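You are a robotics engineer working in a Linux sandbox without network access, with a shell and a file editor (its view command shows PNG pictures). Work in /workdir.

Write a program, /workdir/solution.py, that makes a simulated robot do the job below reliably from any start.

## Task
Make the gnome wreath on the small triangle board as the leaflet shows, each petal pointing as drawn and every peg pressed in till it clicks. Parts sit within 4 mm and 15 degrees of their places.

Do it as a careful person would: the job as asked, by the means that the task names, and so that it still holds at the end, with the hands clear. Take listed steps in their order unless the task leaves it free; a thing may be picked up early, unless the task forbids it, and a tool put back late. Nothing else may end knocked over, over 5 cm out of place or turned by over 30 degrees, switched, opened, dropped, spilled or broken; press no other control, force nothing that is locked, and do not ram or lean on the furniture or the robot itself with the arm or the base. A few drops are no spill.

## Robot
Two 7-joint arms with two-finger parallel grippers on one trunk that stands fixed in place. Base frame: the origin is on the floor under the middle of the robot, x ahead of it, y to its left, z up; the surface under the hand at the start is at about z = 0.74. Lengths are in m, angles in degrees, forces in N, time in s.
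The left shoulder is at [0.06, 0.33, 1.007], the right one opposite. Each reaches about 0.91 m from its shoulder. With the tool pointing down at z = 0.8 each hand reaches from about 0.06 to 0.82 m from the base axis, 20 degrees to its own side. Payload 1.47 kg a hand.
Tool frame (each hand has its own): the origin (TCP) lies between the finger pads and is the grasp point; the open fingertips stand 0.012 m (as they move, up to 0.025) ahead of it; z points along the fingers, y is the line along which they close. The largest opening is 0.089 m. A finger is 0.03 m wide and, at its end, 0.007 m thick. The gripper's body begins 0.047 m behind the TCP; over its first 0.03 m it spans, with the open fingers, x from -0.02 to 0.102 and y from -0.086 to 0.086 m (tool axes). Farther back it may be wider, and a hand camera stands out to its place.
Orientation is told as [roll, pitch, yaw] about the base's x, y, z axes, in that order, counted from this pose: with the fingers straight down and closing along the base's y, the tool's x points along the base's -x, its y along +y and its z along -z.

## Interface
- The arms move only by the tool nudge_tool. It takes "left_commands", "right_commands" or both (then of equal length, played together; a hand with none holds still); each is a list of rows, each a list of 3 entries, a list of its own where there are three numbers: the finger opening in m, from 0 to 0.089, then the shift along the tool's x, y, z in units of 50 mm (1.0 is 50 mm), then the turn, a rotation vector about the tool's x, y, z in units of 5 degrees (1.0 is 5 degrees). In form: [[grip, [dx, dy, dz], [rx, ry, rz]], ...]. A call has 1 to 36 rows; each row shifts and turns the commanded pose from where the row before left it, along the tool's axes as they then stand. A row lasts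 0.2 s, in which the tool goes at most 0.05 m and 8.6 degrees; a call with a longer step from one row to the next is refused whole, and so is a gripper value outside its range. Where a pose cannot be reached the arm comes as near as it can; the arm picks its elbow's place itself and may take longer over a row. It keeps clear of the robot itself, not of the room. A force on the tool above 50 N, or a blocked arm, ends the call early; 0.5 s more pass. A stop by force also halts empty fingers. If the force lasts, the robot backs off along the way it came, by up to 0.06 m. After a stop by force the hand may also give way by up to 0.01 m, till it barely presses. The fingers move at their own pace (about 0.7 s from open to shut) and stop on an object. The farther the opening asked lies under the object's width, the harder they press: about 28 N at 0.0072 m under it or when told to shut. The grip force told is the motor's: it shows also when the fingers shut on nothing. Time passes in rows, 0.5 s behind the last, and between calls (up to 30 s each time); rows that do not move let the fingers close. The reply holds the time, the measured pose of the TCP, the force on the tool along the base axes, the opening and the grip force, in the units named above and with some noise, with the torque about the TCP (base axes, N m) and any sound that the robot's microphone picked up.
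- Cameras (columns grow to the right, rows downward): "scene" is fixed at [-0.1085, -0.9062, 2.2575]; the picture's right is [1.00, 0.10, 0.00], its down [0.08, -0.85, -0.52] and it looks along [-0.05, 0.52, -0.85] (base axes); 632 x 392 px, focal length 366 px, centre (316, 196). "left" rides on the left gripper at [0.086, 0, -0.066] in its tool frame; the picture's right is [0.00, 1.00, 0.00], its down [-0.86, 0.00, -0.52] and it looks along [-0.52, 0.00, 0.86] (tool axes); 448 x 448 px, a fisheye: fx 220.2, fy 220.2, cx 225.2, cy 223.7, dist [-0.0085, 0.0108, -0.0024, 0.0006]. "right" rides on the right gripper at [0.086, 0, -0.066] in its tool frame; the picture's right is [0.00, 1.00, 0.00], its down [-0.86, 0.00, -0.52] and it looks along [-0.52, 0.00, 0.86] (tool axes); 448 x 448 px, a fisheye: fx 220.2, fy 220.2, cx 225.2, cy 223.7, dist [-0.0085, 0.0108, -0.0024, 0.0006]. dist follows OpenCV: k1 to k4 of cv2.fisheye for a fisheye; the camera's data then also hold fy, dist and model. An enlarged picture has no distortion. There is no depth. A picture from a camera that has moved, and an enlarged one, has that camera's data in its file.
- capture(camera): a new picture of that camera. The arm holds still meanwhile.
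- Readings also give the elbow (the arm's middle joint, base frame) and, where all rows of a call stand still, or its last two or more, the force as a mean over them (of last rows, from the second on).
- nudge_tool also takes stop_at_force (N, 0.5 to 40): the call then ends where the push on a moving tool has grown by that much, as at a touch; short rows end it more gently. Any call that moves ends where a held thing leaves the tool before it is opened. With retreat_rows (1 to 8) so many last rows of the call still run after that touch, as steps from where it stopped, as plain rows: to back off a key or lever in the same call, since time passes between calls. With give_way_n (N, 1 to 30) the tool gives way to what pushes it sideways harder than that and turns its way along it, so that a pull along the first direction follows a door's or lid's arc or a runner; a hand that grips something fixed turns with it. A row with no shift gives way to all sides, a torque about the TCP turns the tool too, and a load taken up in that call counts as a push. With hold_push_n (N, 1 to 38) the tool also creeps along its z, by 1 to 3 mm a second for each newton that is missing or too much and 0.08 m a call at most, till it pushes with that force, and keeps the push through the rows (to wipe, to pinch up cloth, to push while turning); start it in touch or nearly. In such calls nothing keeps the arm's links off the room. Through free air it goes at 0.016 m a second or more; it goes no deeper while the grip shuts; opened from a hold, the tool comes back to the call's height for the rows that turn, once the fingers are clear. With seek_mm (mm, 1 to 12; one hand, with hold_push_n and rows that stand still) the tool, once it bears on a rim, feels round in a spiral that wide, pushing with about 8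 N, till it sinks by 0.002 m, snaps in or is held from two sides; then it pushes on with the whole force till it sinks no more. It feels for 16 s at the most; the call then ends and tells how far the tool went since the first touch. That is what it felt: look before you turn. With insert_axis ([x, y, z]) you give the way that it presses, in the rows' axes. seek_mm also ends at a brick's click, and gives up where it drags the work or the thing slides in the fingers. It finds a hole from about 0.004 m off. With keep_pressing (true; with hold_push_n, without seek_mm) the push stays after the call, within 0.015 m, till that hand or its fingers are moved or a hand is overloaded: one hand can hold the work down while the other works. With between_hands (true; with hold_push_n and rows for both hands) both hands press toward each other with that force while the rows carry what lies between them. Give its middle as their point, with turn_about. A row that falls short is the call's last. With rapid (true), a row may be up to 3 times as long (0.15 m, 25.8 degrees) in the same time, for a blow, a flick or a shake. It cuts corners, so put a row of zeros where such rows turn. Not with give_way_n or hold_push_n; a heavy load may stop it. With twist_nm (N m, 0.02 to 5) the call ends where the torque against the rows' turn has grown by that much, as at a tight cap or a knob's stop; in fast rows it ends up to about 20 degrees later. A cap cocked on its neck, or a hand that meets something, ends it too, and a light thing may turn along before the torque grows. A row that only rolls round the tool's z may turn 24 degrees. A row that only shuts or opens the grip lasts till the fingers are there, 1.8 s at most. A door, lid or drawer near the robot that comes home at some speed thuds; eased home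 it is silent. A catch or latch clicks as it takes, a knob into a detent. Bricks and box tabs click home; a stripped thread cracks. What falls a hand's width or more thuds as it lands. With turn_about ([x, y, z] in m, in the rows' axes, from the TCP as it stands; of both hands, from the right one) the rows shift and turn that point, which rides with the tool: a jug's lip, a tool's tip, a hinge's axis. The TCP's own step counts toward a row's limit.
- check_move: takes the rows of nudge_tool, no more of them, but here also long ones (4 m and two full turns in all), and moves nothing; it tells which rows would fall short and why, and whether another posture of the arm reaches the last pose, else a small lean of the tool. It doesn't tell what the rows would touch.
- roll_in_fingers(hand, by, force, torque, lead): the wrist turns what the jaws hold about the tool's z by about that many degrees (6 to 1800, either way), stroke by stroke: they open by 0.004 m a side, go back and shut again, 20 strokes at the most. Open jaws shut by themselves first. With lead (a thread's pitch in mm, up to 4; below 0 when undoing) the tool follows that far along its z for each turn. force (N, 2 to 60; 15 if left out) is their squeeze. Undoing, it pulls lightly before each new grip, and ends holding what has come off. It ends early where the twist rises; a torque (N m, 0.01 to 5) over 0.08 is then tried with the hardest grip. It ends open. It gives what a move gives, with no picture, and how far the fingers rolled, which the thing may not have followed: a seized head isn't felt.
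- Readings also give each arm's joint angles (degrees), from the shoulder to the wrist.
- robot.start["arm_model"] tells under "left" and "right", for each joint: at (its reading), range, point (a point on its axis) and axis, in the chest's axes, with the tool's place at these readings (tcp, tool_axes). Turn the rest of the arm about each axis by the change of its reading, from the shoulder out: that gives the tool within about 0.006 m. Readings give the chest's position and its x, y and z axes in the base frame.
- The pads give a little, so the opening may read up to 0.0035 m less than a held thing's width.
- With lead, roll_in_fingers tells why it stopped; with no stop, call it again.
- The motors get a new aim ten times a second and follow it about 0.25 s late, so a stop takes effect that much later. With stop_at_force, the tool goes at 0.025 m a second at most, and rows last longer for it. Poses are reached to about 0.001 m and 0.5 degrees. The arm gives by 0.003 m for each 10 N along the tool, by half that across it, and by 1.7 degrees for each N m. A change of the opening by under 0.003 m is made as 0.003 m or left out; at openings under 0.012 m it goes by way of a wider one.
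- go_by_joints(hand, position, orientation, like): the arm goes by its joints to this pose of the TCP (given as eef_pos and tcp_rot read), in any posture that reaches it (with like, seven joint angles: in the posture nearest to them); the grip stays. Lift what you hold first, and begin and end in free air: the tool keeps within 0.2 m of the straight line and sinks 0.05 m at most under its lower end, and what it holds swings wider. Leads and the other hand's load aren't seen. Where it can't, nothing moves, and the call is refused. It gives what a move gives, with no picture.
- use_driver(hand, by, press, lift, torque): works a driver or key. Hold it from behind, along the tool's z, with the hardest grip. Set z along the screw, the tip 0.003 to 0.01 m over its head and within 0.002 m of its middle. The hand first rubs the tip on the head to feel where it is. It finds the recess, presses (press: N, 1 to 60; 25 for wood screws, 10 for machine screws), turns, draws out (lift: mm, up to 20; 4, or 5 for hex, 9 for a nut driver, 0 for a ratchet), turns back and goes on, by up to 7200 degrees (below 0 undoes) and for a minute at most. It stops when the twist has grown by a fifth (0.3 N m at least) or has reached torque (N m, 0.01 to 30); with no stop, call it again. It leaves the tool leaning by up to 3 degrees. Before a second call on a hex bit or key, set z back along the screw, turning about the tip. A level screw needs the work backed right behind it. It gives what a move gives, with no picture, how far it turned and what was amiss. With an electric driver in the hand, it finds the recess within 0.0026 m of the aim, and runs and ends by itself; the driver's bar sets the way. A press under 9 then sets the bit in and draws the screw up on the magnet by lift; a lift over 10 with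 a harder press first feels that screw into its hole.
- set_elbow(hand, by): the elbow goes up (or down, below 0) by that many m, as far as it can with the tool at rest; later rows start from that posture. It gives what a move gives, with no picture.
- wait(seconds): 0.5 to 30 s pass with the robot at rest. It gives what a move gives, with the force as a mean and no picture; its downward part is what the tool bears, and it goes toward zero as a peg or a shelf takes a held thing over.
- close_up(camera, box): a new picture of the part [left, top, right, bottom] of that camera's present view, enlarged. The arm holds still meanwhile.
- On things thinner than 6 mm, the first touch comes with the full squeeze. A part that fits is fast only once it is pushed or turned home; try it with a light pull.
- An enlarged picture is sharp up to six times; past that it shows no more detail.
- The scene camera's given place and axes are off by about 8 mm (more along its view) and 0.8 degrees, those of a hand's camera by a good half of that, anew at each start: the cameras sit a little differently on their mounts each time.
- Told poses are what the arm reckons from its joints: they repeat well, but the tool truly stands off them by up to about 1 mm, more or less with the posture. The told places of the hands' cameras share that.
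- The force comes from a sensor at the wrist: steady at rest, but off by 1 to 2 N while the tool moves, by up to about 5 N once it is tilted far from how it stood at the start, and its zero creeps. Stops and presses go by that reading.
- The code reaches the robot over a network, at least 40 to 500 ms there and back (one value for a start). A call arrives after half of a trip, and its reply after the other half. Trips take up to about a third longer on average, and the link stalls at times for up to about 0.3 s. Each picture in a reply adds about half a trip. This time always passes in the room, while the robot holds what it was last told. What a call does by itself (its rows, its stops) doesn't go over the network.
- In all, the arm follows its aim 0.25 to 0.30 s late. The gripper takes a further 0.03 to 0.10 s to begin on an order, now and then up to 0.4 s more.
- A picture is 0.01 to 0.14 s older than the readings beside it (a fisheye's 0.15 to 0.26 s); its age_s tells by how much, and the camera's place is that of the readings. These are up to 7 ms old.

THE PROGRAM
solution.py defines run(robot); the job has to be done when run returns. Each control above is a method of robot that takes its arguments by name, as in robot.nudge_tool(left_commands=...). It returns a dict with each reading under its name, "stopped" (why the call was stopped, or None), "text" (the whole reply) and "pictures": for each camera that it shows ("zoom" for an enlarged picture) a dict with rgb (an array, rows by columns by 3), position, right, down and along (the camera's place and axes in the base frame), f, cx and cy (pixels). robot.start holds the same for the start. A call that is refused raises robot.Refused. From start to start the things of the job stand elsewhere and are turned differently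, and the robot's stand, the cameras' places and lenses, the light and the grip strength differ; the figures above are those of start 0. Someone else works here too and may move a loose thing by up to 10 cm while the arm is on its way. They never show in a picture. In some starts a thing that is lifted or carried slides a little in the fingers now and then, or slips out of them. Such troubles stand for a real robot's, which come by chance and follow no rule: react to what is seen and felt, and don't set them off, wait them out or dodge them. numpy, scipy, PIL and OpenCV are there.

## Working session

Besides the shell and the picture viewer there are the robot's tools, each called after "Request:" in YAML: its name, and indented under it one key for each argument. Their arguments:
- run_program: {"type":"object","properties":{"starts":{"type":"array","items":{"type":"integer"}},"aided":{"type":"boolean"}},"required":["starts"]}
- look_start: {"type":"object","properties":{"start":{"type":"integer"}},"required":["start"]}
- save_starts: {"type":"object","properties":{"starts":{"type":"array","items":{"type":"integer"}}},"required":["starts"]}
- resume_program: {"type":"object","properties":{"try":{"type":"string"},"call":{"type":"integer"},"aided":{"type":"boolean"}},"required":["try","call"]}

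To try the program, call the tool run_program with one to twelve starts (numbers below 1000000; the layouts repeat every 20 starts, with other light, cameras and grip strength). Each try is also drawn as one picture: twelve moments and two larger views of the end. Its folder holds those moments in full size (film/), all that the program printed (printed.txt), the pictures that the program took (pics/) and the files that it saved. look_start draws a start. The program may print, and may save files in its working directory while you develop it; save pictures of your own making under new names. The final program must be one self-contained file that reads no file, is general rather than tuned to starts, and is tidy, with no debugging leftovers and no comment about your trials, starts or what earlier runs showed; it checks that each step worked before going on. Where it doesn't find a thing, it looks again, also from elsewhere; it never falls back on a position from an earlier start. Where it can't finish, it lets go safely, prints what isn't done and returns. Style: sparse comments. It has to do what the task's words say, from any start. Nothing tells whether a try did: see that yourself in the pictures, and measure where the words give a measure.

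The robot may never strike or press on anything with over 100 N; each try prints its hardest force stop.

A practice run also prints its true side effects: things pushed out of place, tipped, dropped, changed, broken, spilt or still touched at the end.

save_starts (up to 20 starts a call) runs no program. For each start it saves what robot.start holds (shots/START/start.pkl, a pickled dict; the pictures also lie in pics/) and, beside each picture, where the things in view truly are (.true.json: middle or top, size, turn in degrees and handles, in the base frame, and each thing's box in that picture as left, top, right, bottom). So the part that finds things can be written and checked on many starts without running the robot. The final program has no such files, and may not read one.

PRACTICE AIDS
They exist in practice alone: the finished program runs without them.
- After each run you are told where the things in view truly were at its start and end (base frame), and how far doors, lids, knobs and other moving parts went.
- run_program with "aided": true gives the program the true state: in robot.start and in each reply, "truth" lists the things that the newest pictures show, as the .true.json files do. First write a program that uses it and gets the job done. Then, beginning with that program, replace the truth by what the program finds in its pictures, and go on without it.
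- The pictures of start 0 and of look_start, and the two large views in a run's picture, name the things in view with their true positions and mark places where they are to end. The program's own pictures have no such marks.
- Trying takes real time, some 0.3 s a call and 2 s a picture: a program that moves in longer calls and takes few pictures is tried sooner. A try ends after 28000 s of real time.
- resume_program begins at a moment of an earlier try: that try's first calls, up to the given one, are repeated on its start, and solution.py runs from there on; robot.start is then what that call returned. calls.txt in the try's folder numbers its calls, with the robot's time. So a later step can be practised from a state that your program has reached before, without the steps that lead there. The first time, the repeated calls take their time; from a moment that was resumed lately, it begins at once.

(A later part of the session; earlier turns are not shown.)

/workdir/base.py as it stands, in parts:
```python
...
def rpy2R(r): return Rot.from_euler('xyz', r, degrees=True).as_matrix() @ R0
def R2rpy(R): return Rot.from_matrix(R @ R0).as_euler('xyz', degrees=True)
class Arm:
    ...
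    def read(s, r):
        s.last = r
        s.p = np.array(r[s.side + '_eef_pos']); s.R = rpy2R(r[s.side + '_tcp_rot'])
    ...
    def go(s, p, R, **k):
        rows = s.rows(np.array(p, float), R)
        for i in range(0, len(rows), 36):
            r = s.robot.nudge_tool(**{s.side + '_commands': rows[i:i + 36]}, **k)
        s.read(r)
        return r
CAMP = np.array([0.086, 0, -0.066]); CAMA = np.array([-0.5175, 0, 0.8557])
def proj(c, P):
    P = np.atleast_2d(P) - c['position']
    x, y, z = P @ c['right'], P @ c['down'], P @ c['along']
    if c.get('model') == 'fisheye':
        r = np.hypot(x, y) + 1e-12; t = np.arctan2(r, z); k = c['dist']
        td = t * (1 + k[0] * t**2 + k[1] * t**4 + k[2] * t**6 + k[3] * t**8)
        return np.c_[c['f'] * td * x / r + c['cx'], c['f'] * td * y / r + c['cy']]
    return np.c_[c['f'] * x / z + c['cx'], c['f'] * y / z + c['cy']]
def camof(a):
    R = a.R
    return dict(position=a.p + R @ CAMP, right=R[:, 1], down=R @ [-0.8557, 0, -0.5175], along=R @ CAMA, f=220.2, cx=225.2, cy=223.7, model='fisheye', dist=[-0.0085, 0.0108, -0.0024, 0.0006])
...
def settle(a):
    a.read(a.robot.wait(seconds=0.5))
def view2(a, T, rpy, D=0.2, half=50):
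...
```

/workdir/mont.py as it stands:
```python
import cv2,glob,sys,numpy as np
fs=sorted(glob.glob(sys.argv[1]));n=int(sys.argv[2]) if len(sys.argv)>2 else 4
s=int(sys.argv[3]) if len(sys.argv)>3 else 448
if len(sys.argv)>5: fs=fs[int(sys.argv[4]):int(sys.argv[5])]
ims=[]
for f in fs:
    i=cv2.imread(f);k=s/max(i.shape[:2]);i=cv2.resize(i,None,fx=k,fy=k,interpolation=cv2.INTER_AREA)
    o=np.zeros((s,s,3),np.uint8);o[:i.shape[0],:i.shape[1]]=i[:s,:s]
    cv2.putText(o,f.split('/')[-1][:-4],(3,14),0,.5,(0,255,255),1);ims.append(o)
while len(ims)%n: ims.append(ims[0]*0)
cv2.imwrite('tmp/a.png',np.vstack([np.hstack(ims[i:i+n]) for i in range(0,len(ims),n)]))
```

View /workdir/tmp/a.png

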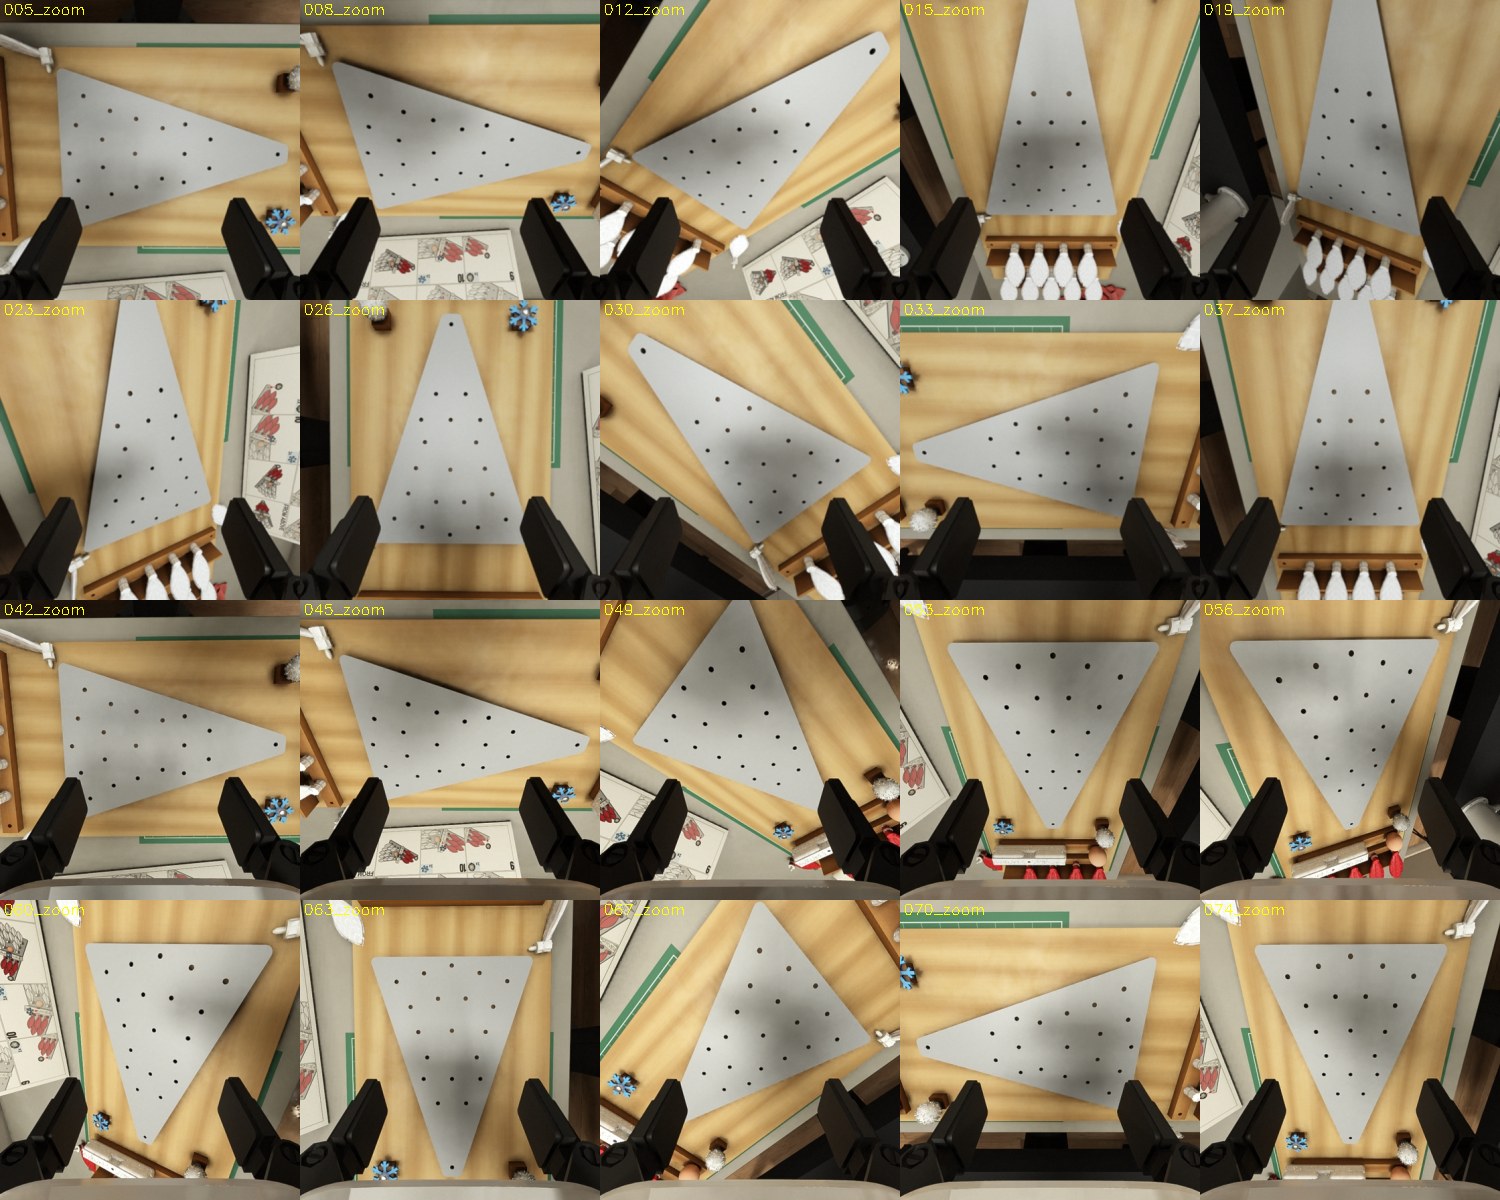

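```bash
cd /workdir; cat > ba0.py <<'EOF'
from base import *
from scipy.optimize import least_squares
from scipy import ndimage as ndi
V=pickle.load(open('runs/006_start0/views.pkl','rb'))
def dots(c):
    im=c['rgb'].astype(np.float32); g=im[...,2]
    k=cv2.getStructuringElement(cv2.MORPH_ELLIPSE,(17,17))
    bg=cv2.morphologyEx(cv2.GaussianBlur(g,(0,0),0.7),cv2.MORPH_CLOSE,k)
    d=1-g/(bg+1)
    bgr=cv2.morphologyEx(cv2.GaussianBlur(im[...,0],(0,0),0.7),cv2.MORPH_CLOSE,k)
    m=(d>0.35)&(bg>0.8*bgr)&(bg>60)
    lab,n=ndi.label(m); out=[]
    for i,sl in enumerate(ndi.find_objects(lab)):
        mm=lab[sl]==i+1
        if not 5<mm.sum()<200 or mm.mean()<0.55: continue
        y0,y1,x0,x1=max(sl[0].start-2,0),sl[0].stop+2,max(sl[1].start-2,0),sl[1].stop+2
        w=d[y0:y1,x0:x1]; w=np.clip((w-0.12)/(0.4),0,1)
        yy,xx=np.mgrid[:w.shape[0],:w.shape[1]]
        out.append([x0+(w*xx).sum()/w.sum()+.5,y0+(w*yy).sum()/w.sum()+.5,(w).sum()])
    return np.array(out)
def onplane(c,u,z):
    d=np.outer((u[:,0]-c['cx'])/c['f'],c['right'])+np.outer((u[:,1]-c['cy'])/c['f'],c['down'])+c['along']
    return c['position']+d*((z-c['position'][2])/d[:,2])[:,None]
D=[dots(c) for c in V]
P0=onplane(V[6],D[6],0.765)[:,:2]
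P1=onplane(V[0],D[0],0.765)[:,:2]
print(len(P0),len(P1))
P1=P1[(P1[:,0]>0.38)&(P1[:,0]<0.6)&(P1[:,1]<0.23)]
print(len(P1))
P1=P1[np.lexsort((P1[:,0],np.round(P1[:,1]/0.02)))]
obs=[]
for i,(c,d) in enumerate(zip(V,D)):
    Q=onplane(c,d,0.765)[:,:2]
    sh=np.zeros(2)
    for it in range(3):
        dd=np.linalg.norm(Q[:,None]+sh-P1[None],axis=2); j=dd.argmin(1); ok=dd.min(1)<[0.02,0.012,0.008][it]
        sh=np.median(P1[j[ok]]-Q[ok],axis=0)
    obs.append((j[ok],d[ok,:2]))
N=len(P1)
def cam(c,x,mode):
    if mode==0: B=np.array([c['right'],c['down'],c['along']]).T; p=c['position']
    else:
        B=c['R']@np.array([[0,1,0],[-0.8557,0,-0.5175],CAMA]).T; p=c['p']+c['R']@CAMP
    u,s,vt=np.linalg.svd(B);B=u@vt
    B2=B@Rot.from_rotvec(x[3:6]).as_matrix()
    return dict(c,position=p+B@x[:3],right=B2[:,0],down=B2[:,1],along=B2[:,2],f=c['f']*(1+x[6]))
for mode in (0,1):
    def res(x):
        P=np.c_[x[16:].reshape(-1,2),np.zeros(N)]
        return np.concatenate([(proj(cam(c,x[:7] if c['side']=='right' else x[7:14],mode),P[j]+[0,0,x[14+(c['side']=='left')]])-u).ravel() for c,(j,u) in zip(V,obs)])
    s=least_squares(res,np.r_[np.zeros(14),0.765,0.765,P1.ravel()],loss='soft_l1',f_scale=0.5)
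    print(mode,'rms',np.sqrt(np.mean(s.fun**2)),np.round(s.x[:16],4))
    k=0
    for (j,u) in obs:
        r=s.fun[k:k+2*len(j)].reshape(-1,2);k+=2*len(j);print(len(j),np.round(r.mean(0),2),np.round(r.std(0),2),end='; ')
    if mode==0: print(np.round(s.x[16:].reshape(-1,2)*1000,1).tolist())
EOF
python3 ba0.py
```

```text
21 30
21
0 rms 0.2852576377424396 [ 2.000e-04 -5.600e-03 -2.090e-02 -1.300e-03 -2.100e-03  1.600e-03
  8.000e-04 -3.000e-04  4.300e-03 -2.990e-02 -9.200e-03 -7.100e-03
  7.600e-03  1.900e-03  7.626e-01  7.610e-01]
21 [0.33 0.1 ] [0.1  0.08]; 20 [0.55 0.12] [0.16 0.13]; 20 [ 0.23 -0.23] [0.12 0.12]; 19 [-0.09 -0.2 ] [0.11 0.16]; 19 [-0.07  0.29] [0.17 0.06]; 19 [-0.2  -0.03] [0.1  0.14]; 20 [-0.03 -0.32] [0.09 0.07]; 20 [-0.31  0.16] [0.07 0.08]; 20 [-0.13  0.46] [0.08 0.05]; 19 [-0.17 -0.35] [0.09 0.11]; 20 [-0.41  0.43] [0.17 0.09]; 19 [-0.08  0.28] [0.17 0.1 ]; 19 [-0.39  0.19] [0.09 0.12]; 19 [ 0.18 -0.08] [0.05 0.07]; 19 [-0.01 -0.06] [0.17 0.14]; 19 [-0.04 -0.24] [0.14 0.13]; 19 [-0.08 -0.01] [0.1 0.1]; 19 [ 0.29 -0.25] [0.1  0.09]; 19 [0.67 0.08] [0.09 0.14]; 19 [-0.02 -0.29] [0.06 0.05]; [[569.1, -165.8], [442.4, -146.4], [489.9, -159.7], [537.7, -147.0], [394.8, -132.1], [585.5, -133.2], [466.5, -103.2], [514.1, -103.5], [418.9, -88.9], [561.9, -89.8], [432.2, -45.7], [490.6, -48.2], [549.1, -46.4], [447.6, -1.4], [534.2, -1.9], [441.4, 36.4], [491.2, 36.2], [541.0, 35.9], [466.6, 79.6], [516.4, 79.3], [492.3, 195.1]]
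1 rms 0.3088365514418404 [-5.000e-04 -5.100e-03 -1.700e-03  2.000e-04 -1.000e-04 -3.900e-03
  0.000e+00 -8.000e-04  3.500e-03 -1.190e-02 -9.700e-03 -5.300e-03
  2.100e-03  6.800e-03  7.623e-01  7.619e-01]
21 [0.56 0.38] [0.15 0.13]; 20 [0.5  0.11] [0.11 0.08]; 20 [ 0.16 -0.02] [0.14 0.11]; 19 [-0.24 -0.42] [0.1  0.12]; 19 [-0.18  0.13] [0.14 0.08]; 19 [-0.11 -0.  ] [0.04 0.09]; 20 [ 0.07 -0.34] [0.15 0.14]; 20 [-0.57  0.12] [0.08 0.11]; 20 [-0.23  0.19] [0.16 0.06]; 19 [ 0.06 -0.27] [0.11 0.09]; 20 [-0.22  0.3 ] [0.2  0.08]; 19 [-0.45  0.36] [0.22 0.09]; 19 [-0.42 -0.02] [0.09 0.09]; 19 [-0.1  0. ] [0.1  0.09]; 19 [ 0.02 -0.23] [0.13 0.12]; 19 [ 0.01 -0.31] [0.09 0.07]; 19 [-0.12 -0.1 ] [0.09 0.15]; 19 [ 0.49 -0.14] [0.07 0.07]; 19 [0.59 0.26] [0.11 0.08]; 19 [ 0.31 -0.09] [0.06 0.07]; 
```

```bash
cd /workdir; cat >> base.py <<'EOF'
LOG=open('log.txt','w')
def log(*a): print(*a,file=LOG,flush=True)
def brief(a,r,tag=''):
    s=a.side
    extra={k:v for k,v in r.items() if not any(k.endswith(e) for e in ('_eef_pos','_tcp_rot','_force','_torque','_grip_width','_joint angles','_elbow')) and k not in ('text','t','pictures','truth','chest position','chest axes','stopped') and 'allow' not in k}
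    log(tag,r['t'],r[s+'_eef_pos'],r[s+'_tcp_rot'],'F',r[s+'_force'],'w',r[s+'_grip_width'],r[s+'_finger_force'],r['stopped'],extra or '')
def still(a,n=3,grip=None,**k):
    if grip is not None: a.grip=grip
    r=a.robot.nudge_tool(**{a.side+'_commands':[[a.grip,[0,0,0],[0,0,0]]]*n},**k); a.read(r); return r
def snap(a,T,half):
    u = proj(camof(a), T)[0]
    r = a.robot.close_up(camera=a.side, box=[int(u[0] - half), int(u[1] - half), int(u[0] + half), int(u[1] + half)])
    c = dict(r['pictures']['zoom']); c['side'] = a.side; c['p'] = a.p; c['R'] = a.R
    return c
EOF
cat base.py > solution.py; cat >> solution.py <<'EOF'
def run(robot):
    L = Arm(robot, 'left'); Rr = Arm(robot, 'right')
    L.go([0.35,0.38,1.05], rpy2R([0,0,0]))
    out=[];kit=[]
    for T,D in (([0.49,-0.02,0.765],0.38),([0.49,-0.10,0.765],0.2),([0.49,0.1,0.765],0.2),([0.42,0.0,0.765],0.25)):
        out.append(view2(Rr,T,[0,20,0],D,135))
    for T in ([0.40,-0.33,0.765],[0.56,-0.33,0.765]):
        kit.append(view2(Rr,T,[0,25,0],0.3,90))
        kit.append(view2(Rr,T,[0,0,-90],0.3,90))
    Rr.go([0.35,-0.38,1.05], rpy2R([0,0,-45]))
    for T,D in (([0.49,-0.02,0.765],0.38),([0.49,-0.10,0.765],0.2),([0.49,0.1,0.765],0.2),([0.42,0.0,0.765],0.25)):
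        out.append(view2(L,T,[0,20,0],D,135))
    for T in ([0.40,0.3,0.765],[0.56,0.3,0.765]):
        kit.append(view2(L,T,[0,25,0],0.3,90))
        kit.append(view2(L,T,[0,0,90],0.3,90))
    L.go([0.35,0.38,1.05], rpy2R([0,0,0]))
    pickle.dump(out,open('views.pkl','wb'));pickle.dump(kit,open('kit.pkl','wb'))
    R=rpy2R([0,0,-90]); hand=[]
    brief(Rr,Rr.go([0.463,-0.258,0.86],R),'go')
    for i in range(3):
        brief(Rr,still(Rr),'still'); brief(Rr,Rr.go([0.463,-0.258,0.86],R),'go')
    brief(Rr,still(Rr,5,0.036),'open')
    hand.append(snap(Rr,[0.463,-0.262,0.78],80))
    brief(Rr,Rr.go([0.463,-0.258,0.792],R,stop_at_force=8),'down')
    hand.append(snap(Rr,[0.463,-0.262,0.78],80))
    brief(Rr,still(Rr,5,0.0),'shut')
    hand.append(snap(Rr,[0.463,-0.262,0.78],80))
    for z in (0.794,0.797,0.803,0.85): brief(Rr,Rr.go([0.463,-0.258,z],R),'up')
    hand.append(snap(Rr,Rr.p,80))
    pickle.dump(hand,open('hand.pkl','wb'))
EOF
```

```text
(no output)
```

Request:
run_program:
  starts: [0]

```text
start 0: the program ran to its end; ended at 95 s after 69 calls; force stops 0; side effects: gn white2 is still touched; picture: runs/007_start0/film.png
truly, at the start (base frame, m): white peg petal middle [0.343, -0.216, 0.768], turned -81.0 degrees; white peg petal middle [0.409, -0.3, 0.782], turned -90.0 degrees; white peg petal middle [0.463, -0.3, 0.782], turned -90.0 degrees; white peg petal middle [0.517, -0.3, 0.782], turned -90.0 degrees; white peg petal middle [0.571, -0.3, 0.782], turned -90.0 degrees; white peg petal middle [0.667, -0.236, 0.761], turned 121.0 degrees; white peg petal middle [0.382, -0.407, 0.782], turned -90.0 degrees; white peg petal middle [0.436, -0.407, 0.782], turned -90.0 degrees; white peg petal middle [0.49, -0.407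, 0.782], turned -90.0 degrees; white peg petal middle [0.544, -0.407, 0.782], turned -90.0 degrees; white peg petal middle [0.598, -0.407, 0.782], turned -90.0 degrees; red peg petal middle [0.37, 0.37, 0.782], turned -90.0 degrees; red peg petal middle [0.43, 0.37, 0.782], turned -90.0 degrees; red peg petal middle [0.49, 0.37, 0.782], turned -90.0 degrees; red peg petal middle [0.55, 0.37, 0.782], turned -90.0 degrees; red peg petal middle [0.665, 0.361, 0.761], turned -66.0 degrees
truly, at the end (base frame, m): white peg petal middle [0.343, -0.216, 0.768], turned -81.0 degrees; white peg petal middle [0.409, -0.3, 0.782], turned -90.0 degrees; white peg petal middle [0.463, -0.3, 0.84], turned -89.0 degrees; white peg petal middle [0.517, -0.3, 0.782], turned -90.0 degrees; white peg petal middle [0.571, -0.3, 0.782], turned -90.0 degrees; white peg petal middle [0.667, -0.236, 0.761], turned 121.0 degrees; white peg petal middle [0.382, -0.407, 0.782], turned -90.0 degrees; white peg petal middle [0.436, -0.407, 0.782], turned -90.0 degrees; white peg petal middle [0.49, -0.407, 0.782], turned -90.0 degrees; white peg petal middle [0.544, -0.407, 0.782], turned -90.0 degrees; white peg petal middle [0.598, -0.407, 0.782], turned -90.0 degrees; red peg petal middle [0.37, 0.37, 0.782], turned -90.0 degrees; red peg petal middle [0.43, 0.37, 0.782], turned -90.0 degrees; red peg petal middle [0.49, 0.37, 0.782], turned -90.0 degrees; red peg petal middle [0.55, 0.37, 0.782], turned -90.0 degrees; red peg petal middle [0.665, 0.361, 0.761], turned -67.0 degrees
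```

```bash
cd /workdir; cat runs/007_start0/log.txt; tail -1 runs/007_start0/calls.txt; python3 mont.py 'runs/007_start0/pics/*zoom.png' 4 400 16 20
sed -e "s#^V=pickle.*#V=pickle.load(open('runs/006_start0/views.pkl','rb'))+pickle.load(open('runs/007_start0/views.pkl','rb'))#" -e 's/^print(len(P1))/P1=P1[np.linalg.norm(P1-[0.565,-0.157],axis=1)>0.012];print(len(P1))/' -e '/r=s.fun\[k/s/;print.*//' ba0.py > ba1.py; python3 ba1.py
```

```text
go 76.4 [0.4623, -0.259, 0.8594] [-0.6, -0.1, -90.0] F [0.4, -0.1, 0.1] w 0.0887 0.0 None 
still 77.6 [0.463, -0.2596, 0.8594] [-0.4, -0.1, -89.9] F [-0.1, -0.1, 0.2] w 0.0887 0.2 None {'left_mean force': [-0.12, -0.2, 0.08], 'right_mean force': [0.13, -0.15, 0.3]}
go 79.4 [0.463, -0.2575, 0.8594] [0.1, 0.0, -89.9] F [0.3, -0.5, 0.0] w 0.0887 0.2 None 
still 80.6 [0.463, -0.2575, 0.8594] [0.1, 0.0, -89.9] F [0.3, -0.4, -0.1] w 0.0887 0.0 None {'left_mean force': [-0.17, -0.16, 0.05], 'right_mean force': [0.33, -0.59, -0.06]}
go 81.4 [0.4626, -0.2575, 0.8606] [0.1, 0.0, -89.9] F [0.0, -0.4, -0.1] w 0.0887 0.0 None 
still 82.6 [0.4627, -0.2576, 0.8606] [0.1, 0.0, -89.9] F [0.0, -0.5, -0.3] w 0.0887 0.0 None {'left_mean force': [-0.15, -0.19, 0.06], 'right_mean force': [-0.01, -0.53, -0.28]}
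go 83.5 [0.463, -0.2577, 0.8595] [0.1, 0.0, -90.5] F [0.4, -0.4, 0.0] w 0.0887 0.0 None 
open 85.5 [0.4638, -0.2576, 0.8593] [0.1, 0.0, -90.5] F [0.2, -0.4, 0.0] w 0.0359 0.1 None {'left_mean force': [-0.14, -0.16, 0.08], 'right_mean force': [0.24, -0.46, 0.01]}
down 88.9 [0.4622, -0.2588, 0.7928] [0.0, -0.1, -90.0] F [0.1, 0.0, 0.5] w 0.0359 0.0 None 
shut 91.0 [0.462, -0.2587, 0.7924] [0.0, 0.0, -90.0] F [0.6, -0.4, 0.3] w 0.0127 28.2 None {'left_mean force': [-0.13, -0.19, 0.05], 'right_mean force': [0.43, -0.34, 0.34]}
up 92.0 [0.4631, -0.2575, 0.7945] [0.1, -0.1, -90.0] F [0.1, -1.0, -0.4] w 0.0127 27.7 None 
up 92.8 [0.463, -0.2577, 0.7966] [0.1, 0.0, -90.0] F [0.1, -0.7, -0.1] w 0.0127 27.8 None 
up 93.7 [0.4636, -0.2583, 0.8036] [-0.4, -0.1, -90.0] F [0.2, -0.5, -0.1] w 0.0127 27.6 None 
up 94.8 [0.4624, -0.2582, 0.8496] [0.0, 0.0, -90.0] F [0.1, -0.3, 0.0] w 0.0127 28.1 None 
69 94.9 s close_up
21 30
20
0 rms 0.3324881846781091 [ 5.000e-04 -4.500e-03  1.200e-03  5.000e-04 -2.600e-03 -4.800e-03
  2.300e-03 -4.000e-04  3.800e-03 -4.900e-03 -1.070e-02 -6.800e-03
  1.300e-03 -5.000e-03  7.631e-01  7.616e-01]
[[446.8, -137.1], [490.9, -149.1], [534.9, -137.1], [402.8, -124.1], [579.0, -124.1], [468.9, -97.1], [512.9, -97.1], [424.8, -84.1], [556.9, -84.1], [436.8, -44.1], [490.8, -46.1], [544.9, -44.1], [450.8, -3.1], [530.9, -3.1], [444.8, 31.9], [490.8, 31.9], [536.9, 32.0], [467.8, 72.0], [513.9, 71.9], [490.9, 178.9]]
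1 rms 0.35329084908124236 [ 5.000e-04 -4.400e-03  8.000e-04  1.300e-03 -2.600e-03 -4.100e-03
  2.000e-03 -1.200e-03  3.500e-03 -6.100e-03 -1.010e-02 -4.500e-03
  2.600e-03 -2.700e-03  7.627e-01  7.624e-01]
```

View /workdir/tmp/a.png

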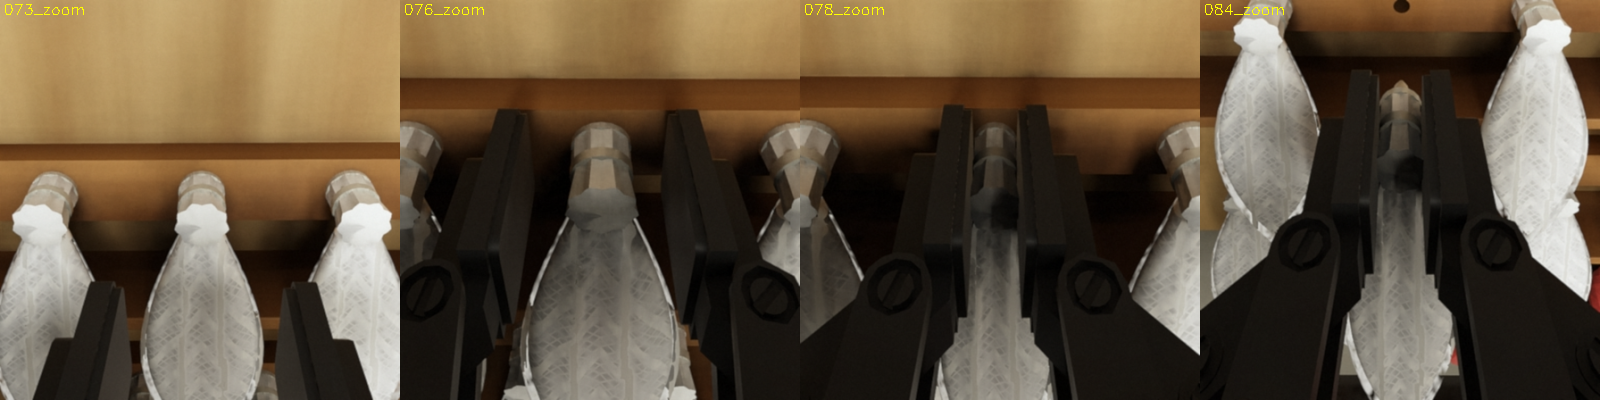

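```bash
cd /workdir; cat >> base.py <<'EOF'
def rotv(v):
    return cv2.Rodrigues(np.asarray(v, float))[0]
class Kin:
    def __init__(s, m, chest=(0,0,1.007)):
        s.at=np.radians(m['at']); s.lim=np.radians(m['range']); s.pt=np.array(m['point'])+chest
        s.ax=np.array(m['axis']); s.ax/=np.linalg.norm(s.ax,axis=1)[:,None]
        s.tcp=np.array(m['tcp'])+chest; u,_,v=np.linalg.svd(np.array(m['tool_axes']).T); s.R=u@v
    def fk(s,q):
        R=np.eye(3);t=np.zeros(3);P=[];A=[]
        for i in range(7):
            P.append(R@s.pt[i]+t);A.append(R@s.ax[i])
            Ri=rotv(s.ax[i]*(q[i]-s.at[i])); t=R@(s.pt[i]-Ri@s.pt[i])+t; R=R@Ri
        return R@s.tcp+t,R@s.R,np.array(P),np.array(A)
    def ik(s,p,R,q0,n=60):
        q=np.array(q0,float)
        for it in range(n):
            pp,RR,P,A=s.fk(q)
            e=np.r_[p-pp,0.3*cv2.Rodrigues(R@RR.T)[0].ravel()]
            if np.linalg.norm(e)<3e-4: return q
            J=np.r_[np.cross(A,pp-P).T,0.3*A.T]
            dq=J.T@np.linalg.solve(J@J.T+4e-4*np.eye(6),e)
            q=np.clip(q+dq*min(1,0.4/np.abs(dq).max()),s.lim[:,0]+.05,s.lim[:,1]-.05)
        return None
def lookR(along,down):
    a=np.array(along,float);a/=np.linalg.norm(a);d=np.array(down,float);d-=a*(d@a);d/=np.linalg.norm(d)
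    C=np.array([[0,1,0],[-0.8557,0,-0.5175],CAMA]).T
    return np.c_[np.cross(d,a),d,a]@C.T
def jump(a,p,R,like=None):
    k={} if like is None else dict(like=list(like))
    r=a.robot.go_by_joints(hand=a.side,position=list(map(float,p)),orientation=R2rpy(R).tolist(),**k); a.read(r); return r
EOF
python3 - <<'EOF'
from base import *
st=pickle.load(open('shots/0/start.pkl','rb'))
K={s:Kin(st['arm_model'][s]) for s in ('left','right')}
V=pickle.load(open('runs/006_start0/views.pkl','rb'))
for c in V[::3]:
    p,R,P,A=K[c['side']].fk(np.radians(c['q'])); print(np.round((p-c['p'])*1000,1),np.round(np.degrees(Rot.from_matrix(R@c['R'].T).as_rotvec()),2))
for s in K:
    p,R,P,A=K[s].fk(np.zeros(7)); print(np.round(P,4).tolist(),np.round(A,2).tolist(),np.round(p,4),np.round(R,2).tolist())
for down in ([0,0,-1],[1,0,0],[-1,0,0],[0,0,1]):
    R=lookR([0,-1,0],down); p=np.array([0.45,0.12,0.99])-R@CAMP
    q=K['left'].ik(p,R,K['left'].at); print(down,R2rpy(R),p,None if q is None else np.round(np.degrees(q)))
EOF
```

```text
[ 0.6 -0.2  0.3] [ 0.01 -0.14 -0.07]
[-0.3 -0.1 -0.3] [ 0.04  0.08 -0.  ]
[-0.3  0.1 -0.1] [-0.04  0.05  0.  ]
[-0.2  0.2 -0.1] [-0.01  0.01  0.02]
[0.4 0.2 0.5] [-0.09  0.02 -0.03]
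[ 0.5  0.2 -0.1] [ 0.02 -0.06 -0.01]
[0.9 0.4 0.6] [ 0.06 -0.12  0.03]
[[0.06, 0.33, 1.007], [0.06, 0.33, 1.007], [0.06, 0.33, 1.3], [0.1125, 0.33, 1.3], [0.035, 0.33, 1.6426], [0.035, 0.33, 1.6426], [-0.041, 0.33, 1.7396]] [[0.0, 0.0, -1.0], [-0.0, 1.0, 0.0], [-0.0, 0.0, -1.0], [-0.0, 1.0, 0.0], [0.0, 0.0, -1.0], [-0.0, 1.0, -0.0], [-0.0, -0.0, -1.0]] [-0.0411  0.33    1.8894] [[-1.0, 0.0, 0.0], [-0.0, -1.0, 0.0], [0.0, 0.0, 1.0]]
[[0.06, -0.33, 1.007], [0.06, -0.33, 1.007], [0.06, -0.3299, 1.3], [0.1125, -0.33, 1.3], [0.035, -0.33, 1.6424], [0.035, -0.33, 1.6424], [-0.041, -0.3301, 1.7394]] [[0.0, 0.0, 1.0], [-0.0, 1.0, 0.0], [-0.0, 0.0, 1.0], [-0.0, 1.0, 0.0], [-0.0, -0.0, 1.0], [0.0, 1.0, 0.0], [-0.0, -0.0, 1.0]] [-0.041  -0.3301  1.8892] [[-1.0, -0.0, -0.0], [0.0, -1.0, -0.0], [-0.0, -0.0, 1.0]]
[0, 0, -1] [180.          58.83579258 -90.        ] [0.45      0.0190188 0.9505648] [  27.   40.  -18.  129.  115.  128. -162.]
[1, 0, 0] [-90.           0.         -31.16420742] [0.4894352 0.0190188 0.99     ] None
[-1, 0, 0] [  90.            0.         -148.83579258] [0.4105648 0.0190188 0.99     ] None
[0, 0, 1] [ 3.18055468e-14 -5.88357926e+01 -9.00000000e+01] [0.45      0.0190188 1.0294352] None
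```

```bash
cd /workdir; cat base.py > solution.py; cat >> solution.py <<'EOF'
def run(robot):
    L = Arm(robot, 'left'); Rr = Arm(robot, 'right'); Rr.grip=0.0
    T=np.array([0.45,-0.05,0.95])
    Rr.go([0.45,-0.25,0.95],rpy2R([0,0,-90]))
    R=lookR([0,-1,-1],[0,1,-1])
    brief(L,L.go([0.4,0.3,1.08],rpy2R([0,0,90])))
    brief(L,L.go(T-R@(CAMP+0.24*CAMA),R))
    base=Rot.from_euler('x',45,degrees=True).as_matrix()
    out=[]
    for yaw in (-90,-45,0,-45,-90,-135,-180,-225,-270,-180):
        RR=base@rpy2R([0,0,yaw])
        brief(Rr,Rr.go(T,RR)); settle(Rr); L.read(Rr.last)
        c=snap(L,T+RR@[-0.015,0,0],60); c['other']=(Rr.p,Rr.R,Rr.last['right_grip_width']); out.append(c)
    c=snap(L,T+RR@[0,0,-0.06],130); c['other']=(Rr.p,Rr.R,Rr.last['right_grip_width']); out.append(c)
    pickle.dump(out,open('views.pkl','wb'))
EOF
```

```text
(no output)
```

Request:
resume_program:
  try: "007_start0"
  call: 69

```text
start 0: the program ran to its end; ended at 137 s after 34 calls; force stops 0; side effects: gn white2 is still touched; picture: runs/008_start0/film.png
truly, at the start (base frame, m): white peg petal middle [0.343, -0.216, 0.768], turned -81.0 degrees; white peg petal middle [0.409, -0.3, 0.782], turned -90.0 degrees; white peg petal middle [0.463, -0.3, 0.782], turned -90.0 degrees; white peg petal middle [0.517, -0.3, 0.782], turned -90.0 degrees; white peg petal middle [0.571, -0.3, 0.782], turned -90.0 degrees; white peg petal middle [0.667, -0.236, 0.761], turned 121.0 degrees; white peg petal middle [0.382, -0.407, 0.782], turned -90.0 degrees; white peg petal middle [0.436, -0.407, 0.782], turned -90.0 degrees; white peg petal middle [0.49, -0.407, 0.782], turned -90.0 degrees; white peg petal middle [0.544, -0.407, 0.782], turned -90.0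 degrees; white peg petal middle [0.598, -0.407, 0.782], turned -90.0 degrees; red peg petal middle [0.37, 0.37, 0.782], turned -90.0 degrees; red peg petal middle [0.43, 0.37, 0.782], turned -90.0 degrees; red peg petal middle [0.49, 0.37, 0.782], turned -90.0 degrees; red peg petal middle [0.55, 0.37, 0.782], turned -90.0 degrees; red peg petal middle [0.665, 0.361, 0.761], turned -66.0 degrees
truly, at the end (base frame, m): white peg petal middle [0.343, -0.216, 0.768], turned -81.0 degrees; white peg petal middle [0.409, -0.3, 0.782], turned -90.0 degrees; white peg petal middle [0.408, -0.043, 0.944], turned -179.0 degrees; white peg petal middle [0.517, -0.3, 0.782], turned -90.0 degrees; white peg petal middle [0.571, -0.3, 0.782], turned -90.0 degrees; white peg petal middle [0.667, -0.236, 0.761], turned 121.0 degrees; white peg petal middle [0.382, -0.407, 0.782], turned -90.0 degrees; white peg petal middle [0.436, -0.407, 0.782], turned -90.0 degrees; white peg petal middle [0.49, -0.407, 0.782], turned -90.0 degrees; white peg petal middle [0.544, -0.407, 0.782], turned -90.0 degrees; white peg petal middle [0.598, -0.407, 0.782], turned -90.0 degrees; red peg petal middle [0.37, 0.37, 0.782], turned -90.0 degrees; red peg petal middle [0.43, 0.37, 0.782], turned -90.0 degrees; red peg petal middle [0.49, 0.37, 0.782], turned -90.0 degrees; red peg petal middle [0.55, 0.37, 0.782], turned -90.0 degrees; red peg petal middle [0.665, 0.361, 0.761], turned -67.0 degrees
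```

```bash
cd /workdir; d=$(ls -d runs/* | tail -1); echo $d; cut -c1-250 $d/log.txt; python3 - <<EOF
from base import *
V=pickle.load(open('$d/views.pkl','rb'))
ims=[V[i]['rgb'] for i in (0,1,2,5,6,7,8,10)]
cv2.imwrite('tmp/a.png',np.vstack([np.hstack(ims[:4]),np.hstack(ims[4:])])[...,::-1])
EOF
```

```text
runs/008_start0
 99.2 [0.3992, 0.2997, 1.0802] [0.2, -0.2, 89.9] F [-0.3, -0.4, -0.4] w 0.0887 0.2 None 
 102.0 [0.4506, 0.0755, 1.0208] [-0.1, 76.3, 89.6] F [0.1, -1.6, 0.4] w 0.0887 0.0 None 
 104.0 [0.4493, -0.05, 0.9504] [-0.2, 45.0, -90.0] F [0.2, -0.5, -0.2] w 0.0127 27.8 None 
 107.1 [0.4504, -0.05, 0.9495] [35.4, 29.9, -35.2] F [0.2, -0.4, 0.0] w 0.0127 27.3 None 
 112.2 [0.4496, -0.0492, 0.95] [45.2, 0.1, -0.1] F [0.4, -0.2, -0.4] w 0.0127 27.7 None 
 115.3 [0.4503, -0.0506, 0.9503] [35.2, 29.6, -35.0] F [0.4, -0.1, -0.3] w 0.0127 28.1 None 
 118.5 [0.4498, -0.0497, 0.9493] [-0.3, 45.2, -90.5] F [0.2, -0.3, 0.0] w 0.0127 28.3 None 
 121.5 [0.45, -0.0507, 0.9496] [-35.2, 29.9, -144.8] F [0.5, 0.3, 0.1] w 0.0127 27.7 None 
 124.7 [0.4504, -0.0507, 0.9504] [-44.9, -0.2, 179.9] F [0.1, -0.7, -0.3] w 0.0127 28.1 None 
 127.7 [0.4499, -0.0494, 0.9498] [-35.4, -30.0, 144.8] F [0.6, 0.0, -0.1] w 0.0127 27.7 None 
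 131.0 [0.4501, -0.0501, 0.9499] [0.4, -45.1, 90.0] F [0.6, -0.4, 0.3] w 0.0127 28.1 None 
 135.5 [0.4497, -0.0498, 0.9505] [-45.0, -0.2, -179.6] F [0.4, -0.1, 0.0] w 0.0127 28.1 None 
```

View /workdir/tmp/a.png

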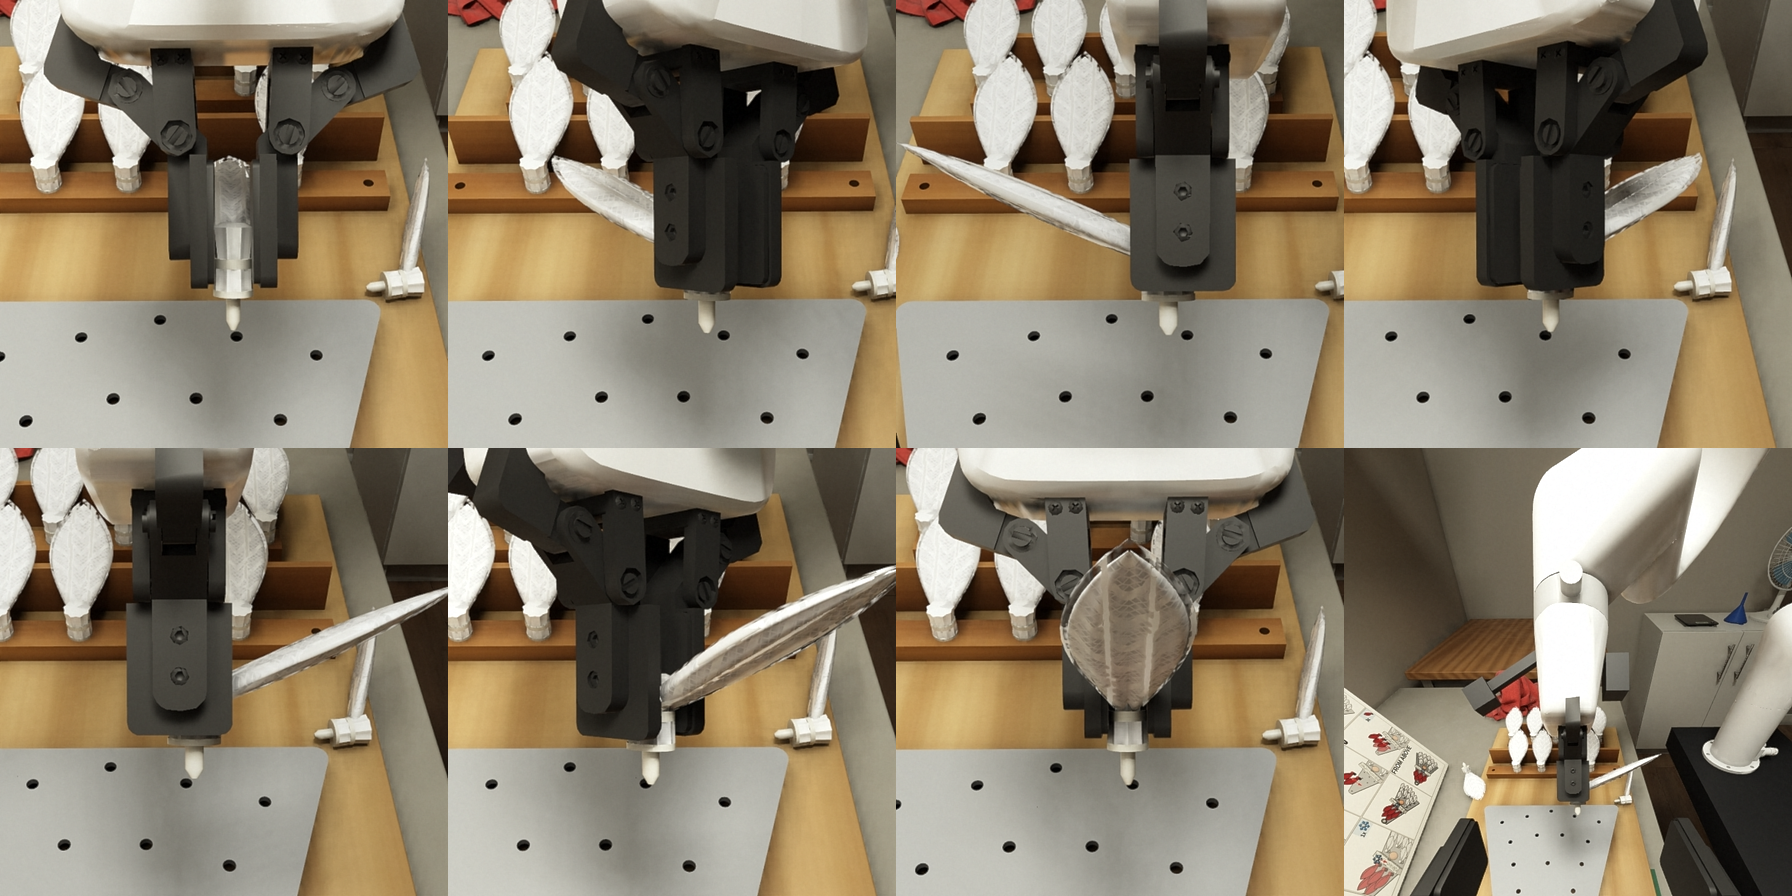

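```bash
cd /workdir; cat > ba2.py <<'EOF'
exec(open('ba1.py').read().split('for mode in (0,1)')[0])
H=np.array([(-44,-134),(0,-146),(44,-134),(-88,-121),(88,-121),(-22,-94),(22,-94),(-66,-81),(66,-81),(-54,-41),(0,-43),(54,-41),(-40,0),(40,0),(-46,35),(0,35),(46,35),(-23,75),(23,75),(0,182)])/1000
for mode in (0,1):
    def res(x):
        c,s=np.cos(x[15]),np.sin(x[15])
        P=np.c_[H@np.array([[c,s],[-s,c]]),np.zeros(20)]+x[12:15]
        return np.concatenate([(proj(cam(c,np.r_[x[:6] if c['side']=='right' else x[6:12],0],mode),P[j]+(x[16:19] if c['side']=='left' else 0))-u).ravel() for c,(j,u) in zip(V,obs)])
    s=least_squares(res,np.r_[np.zeros(12),0.49,0,0.765,0,0,0,0],loss='soft_l1',f_scale=0.5)
    print(mode,'rms',np.sqrt(np.mean(s.fun**2)),np.round(s.x*1000,1).tolist())
    if mode==0: pickle.dump(dict(right=s.x[:6],left=s.x[6:12]),open('cal0.pkl','wb'))
EOF
python3 ba2.py; cat > rect.py <<'EOF'
from base import *
def fix(c,cal):
    x=cal[c['side']]; B=np.array([c['right'],c['down'],c['along']]).T; u,s,vt=np.linalg.svd(B);B=u@vt
    B2=B@rotv(x[3:6]); return dict(c,position=c['position']+B@x[:3],right=B2[:,0],down=B2[:,1],along=B2[:,2])
def rect(c,o,eu,ev,ur,vr,k,step=10,lab=10):
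    us=np.arange(ur[0],ur[1],1/k)+.5/k;vs=np.arange(vr[0],vr[1],1/k)+.5/k
    U,Vv=np.meshgrid(us,vs); P=np.array(o)+U.reshape(-1,1)/1000*eu+Vv.reshape(-1,1)/1000*ev
    m=(proj(c,P)-.5).astype(np.float32).reshape(*U.shape,2)
    im=cv2.remap(c['rgb'],m,None,cv2.INTER_CUBIC)[...,::-1].copy(); g=im.copy()
    for u in range(int(np.ceil(ur[0]/step))*step,ur[1],step):
        x=int((u-ur[0])*k);cv2.line(g,(x,0),(x,9999),(0,255,0),1)
        if u%lab==0: cv2.putText(im,str(u),(x+1,10),0,.35,(0,255,255),1); cv2.putText(g,str(u),(x+1,10),0,.35,(0,255,255),1)
    for v in range(int(np.ceil(vr[0]/step))*step,vr[1],step):
        y=int((v-vr[0])*k);cv2.line(g,(0,y),(9999,y),(0,255,0),1)
        if v%lab==0: cv2.putText(im,str(v),(1,y-2),0,.35,(0,255,255),1); cv2.putText(g,str(v),(1,y-2),0,.35,(0,255,255),1)
    return cv2.addWeighted(im,.7,g,.3,0)
def hcat(L):
    h=max(i.shape[0] for i in L); return np.hstack([np.pad(i,((0,h-i.shape[0]),(0,4),(0,0))) for i in L])
def vcat(L):
    w=max(i.shape[1] for i in L); return np.vstack([np.pad(i,((0,4),(0,w-i.shape[1]),(0,0))) for i in L])
EOF
python3 - <<'EOF'
from rect import *
cal=pickle.load(open('cal0.pkl','rb'))
V=[fix(c,cal) for c in pickle.load(open('runs/008_start0/views.pkl','rb'))]
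o=[]
p,R,w=V[2]['other']; o.append(rect(V[2],p,R[:,0],R[:,2],(-95,25),(-55,45),5.5))
p,R,w=V[0]['other']; o.append(rect(V[0],p,R[:,1],R[:,2],(-60,60),(-55,45),5.5))
p,R,w=V[10]['other']; o.append(rect(V[10],p,R[:,0],R[:,2],(-90,130),(-230,45),2,20,20))
cv2.imwrite('tmp/a.png',hcat(o))
EOF
```

```text
21 30
20
0 rms 0.191056805531182 [0.2, -4.4, 1.9, 0.4, -1.9, -4.6, 0.1, 2.9, -5.3, -13.7, -7.5, 1.5, 491.0, -3.5, 763.0, -0.1, -0.4, 0.9, -1.9]
1 rms 0.17955521676468011 [-0.1, -4.5, 1.5, 0.6, -1.3, -3.9, -0.8, 2.9, -6.0, -12.5, -5.1, 2.5, 490.2, -3.5, 762.4, 0.3, -0.2, 1.1, -0.4]
```

View /workdir/tmp/a.png

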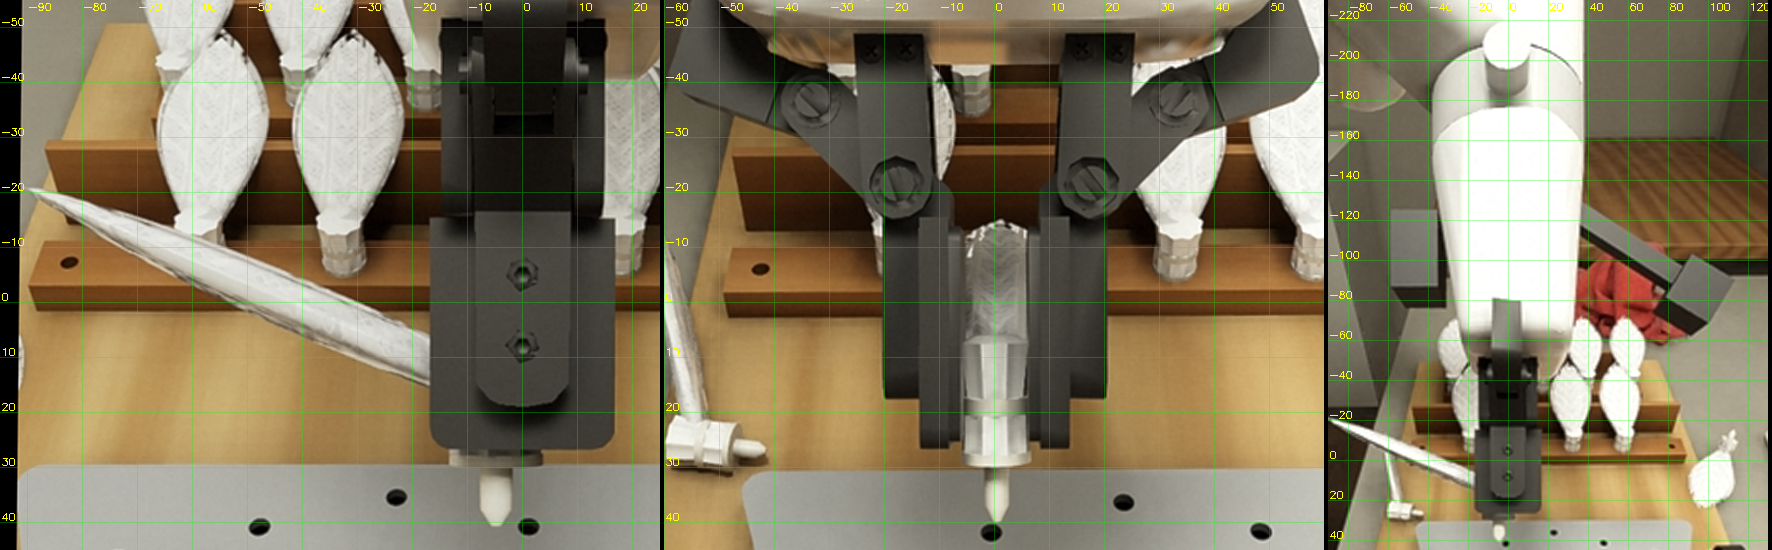

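```bash
cd /workdir; cat base.py > solution.py; cat >> solution.py <<'EOF'
def run(robot):
    L = Arm(robot, 'left'); A = Arm(robot, 'right'); A.grip=0.0
    R=rpy2R([0,0,-90])
    def pick(x,z=0.7945):
        A.grip=0.036
        A.go([x,-0.258,0.87],R); still(A)
        brief(A,A.go([x,-0.258,z],R,stop_at_force=8),'down')
        brief(A,still(A,4,0.0),'shut')
        A.go([x,-0.258,0.86],R)
    # manual
    A.go([0.4902,-0.1448,0.85],R)
    brief(A,A.go([0.4902,-0.1448,0.808],R),'above'); snap(A,A.p+[0,0,-0.02],50)
    for z in (0.802,0.799,0.797,0.795,0.793,0.791,0.789,0.787,0.785,0.783,0.781):
        brief(A,A.go([0.4902,-0.1448,z],R),'z%.3f'%z)
        if abs(A.last['right_force'][2])>33: break
    snap(A,A.p+[0,0,-0.02],50)
    brief(A,still(A,4,0.036),'open')
    A.go([0.4902,-0.1448,0.87],R); snap(A,[0.49,-0.15,0.78],50)
    pick(0.517)
    A.go([0.5342+0.0025,-0.1328,0.85],R)
    brief(A,A.go([0.5342+0.0025,-0.1328,0.809],R),'above')
    r=still(A,3,hold_push_n=25,seek_mm=5); brief(A,r,'seek'); log(r['text'])
    snap(A,A.p+[0,0,-0.02],50)
    brief(A,still(A,4,0.036),'open')
    A.go(A.p+[0,0,0.08],R); snap(A,[0.53,-0.15,0.78],50)
    pick(0.409)
    A.go([0.4462,-0.1328,0.85],R)
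    brief(A,A.go([0.4462,-0.1328,0.809],R),'above')
    r=still(A,3,hold_push_n=25,seek_mm=5); brief(A,r,'seek')
    for i in range(3): brief(A,A.go(A.p+[0,0,0.002],R),'pull')
    brief(A,still(A,4,0.036),'open')
    A.go(A.p+[0,0,0.08],R); snap(A,[0.46,-0.15,0.78],80)
EOF
```

```text
(no output)
```

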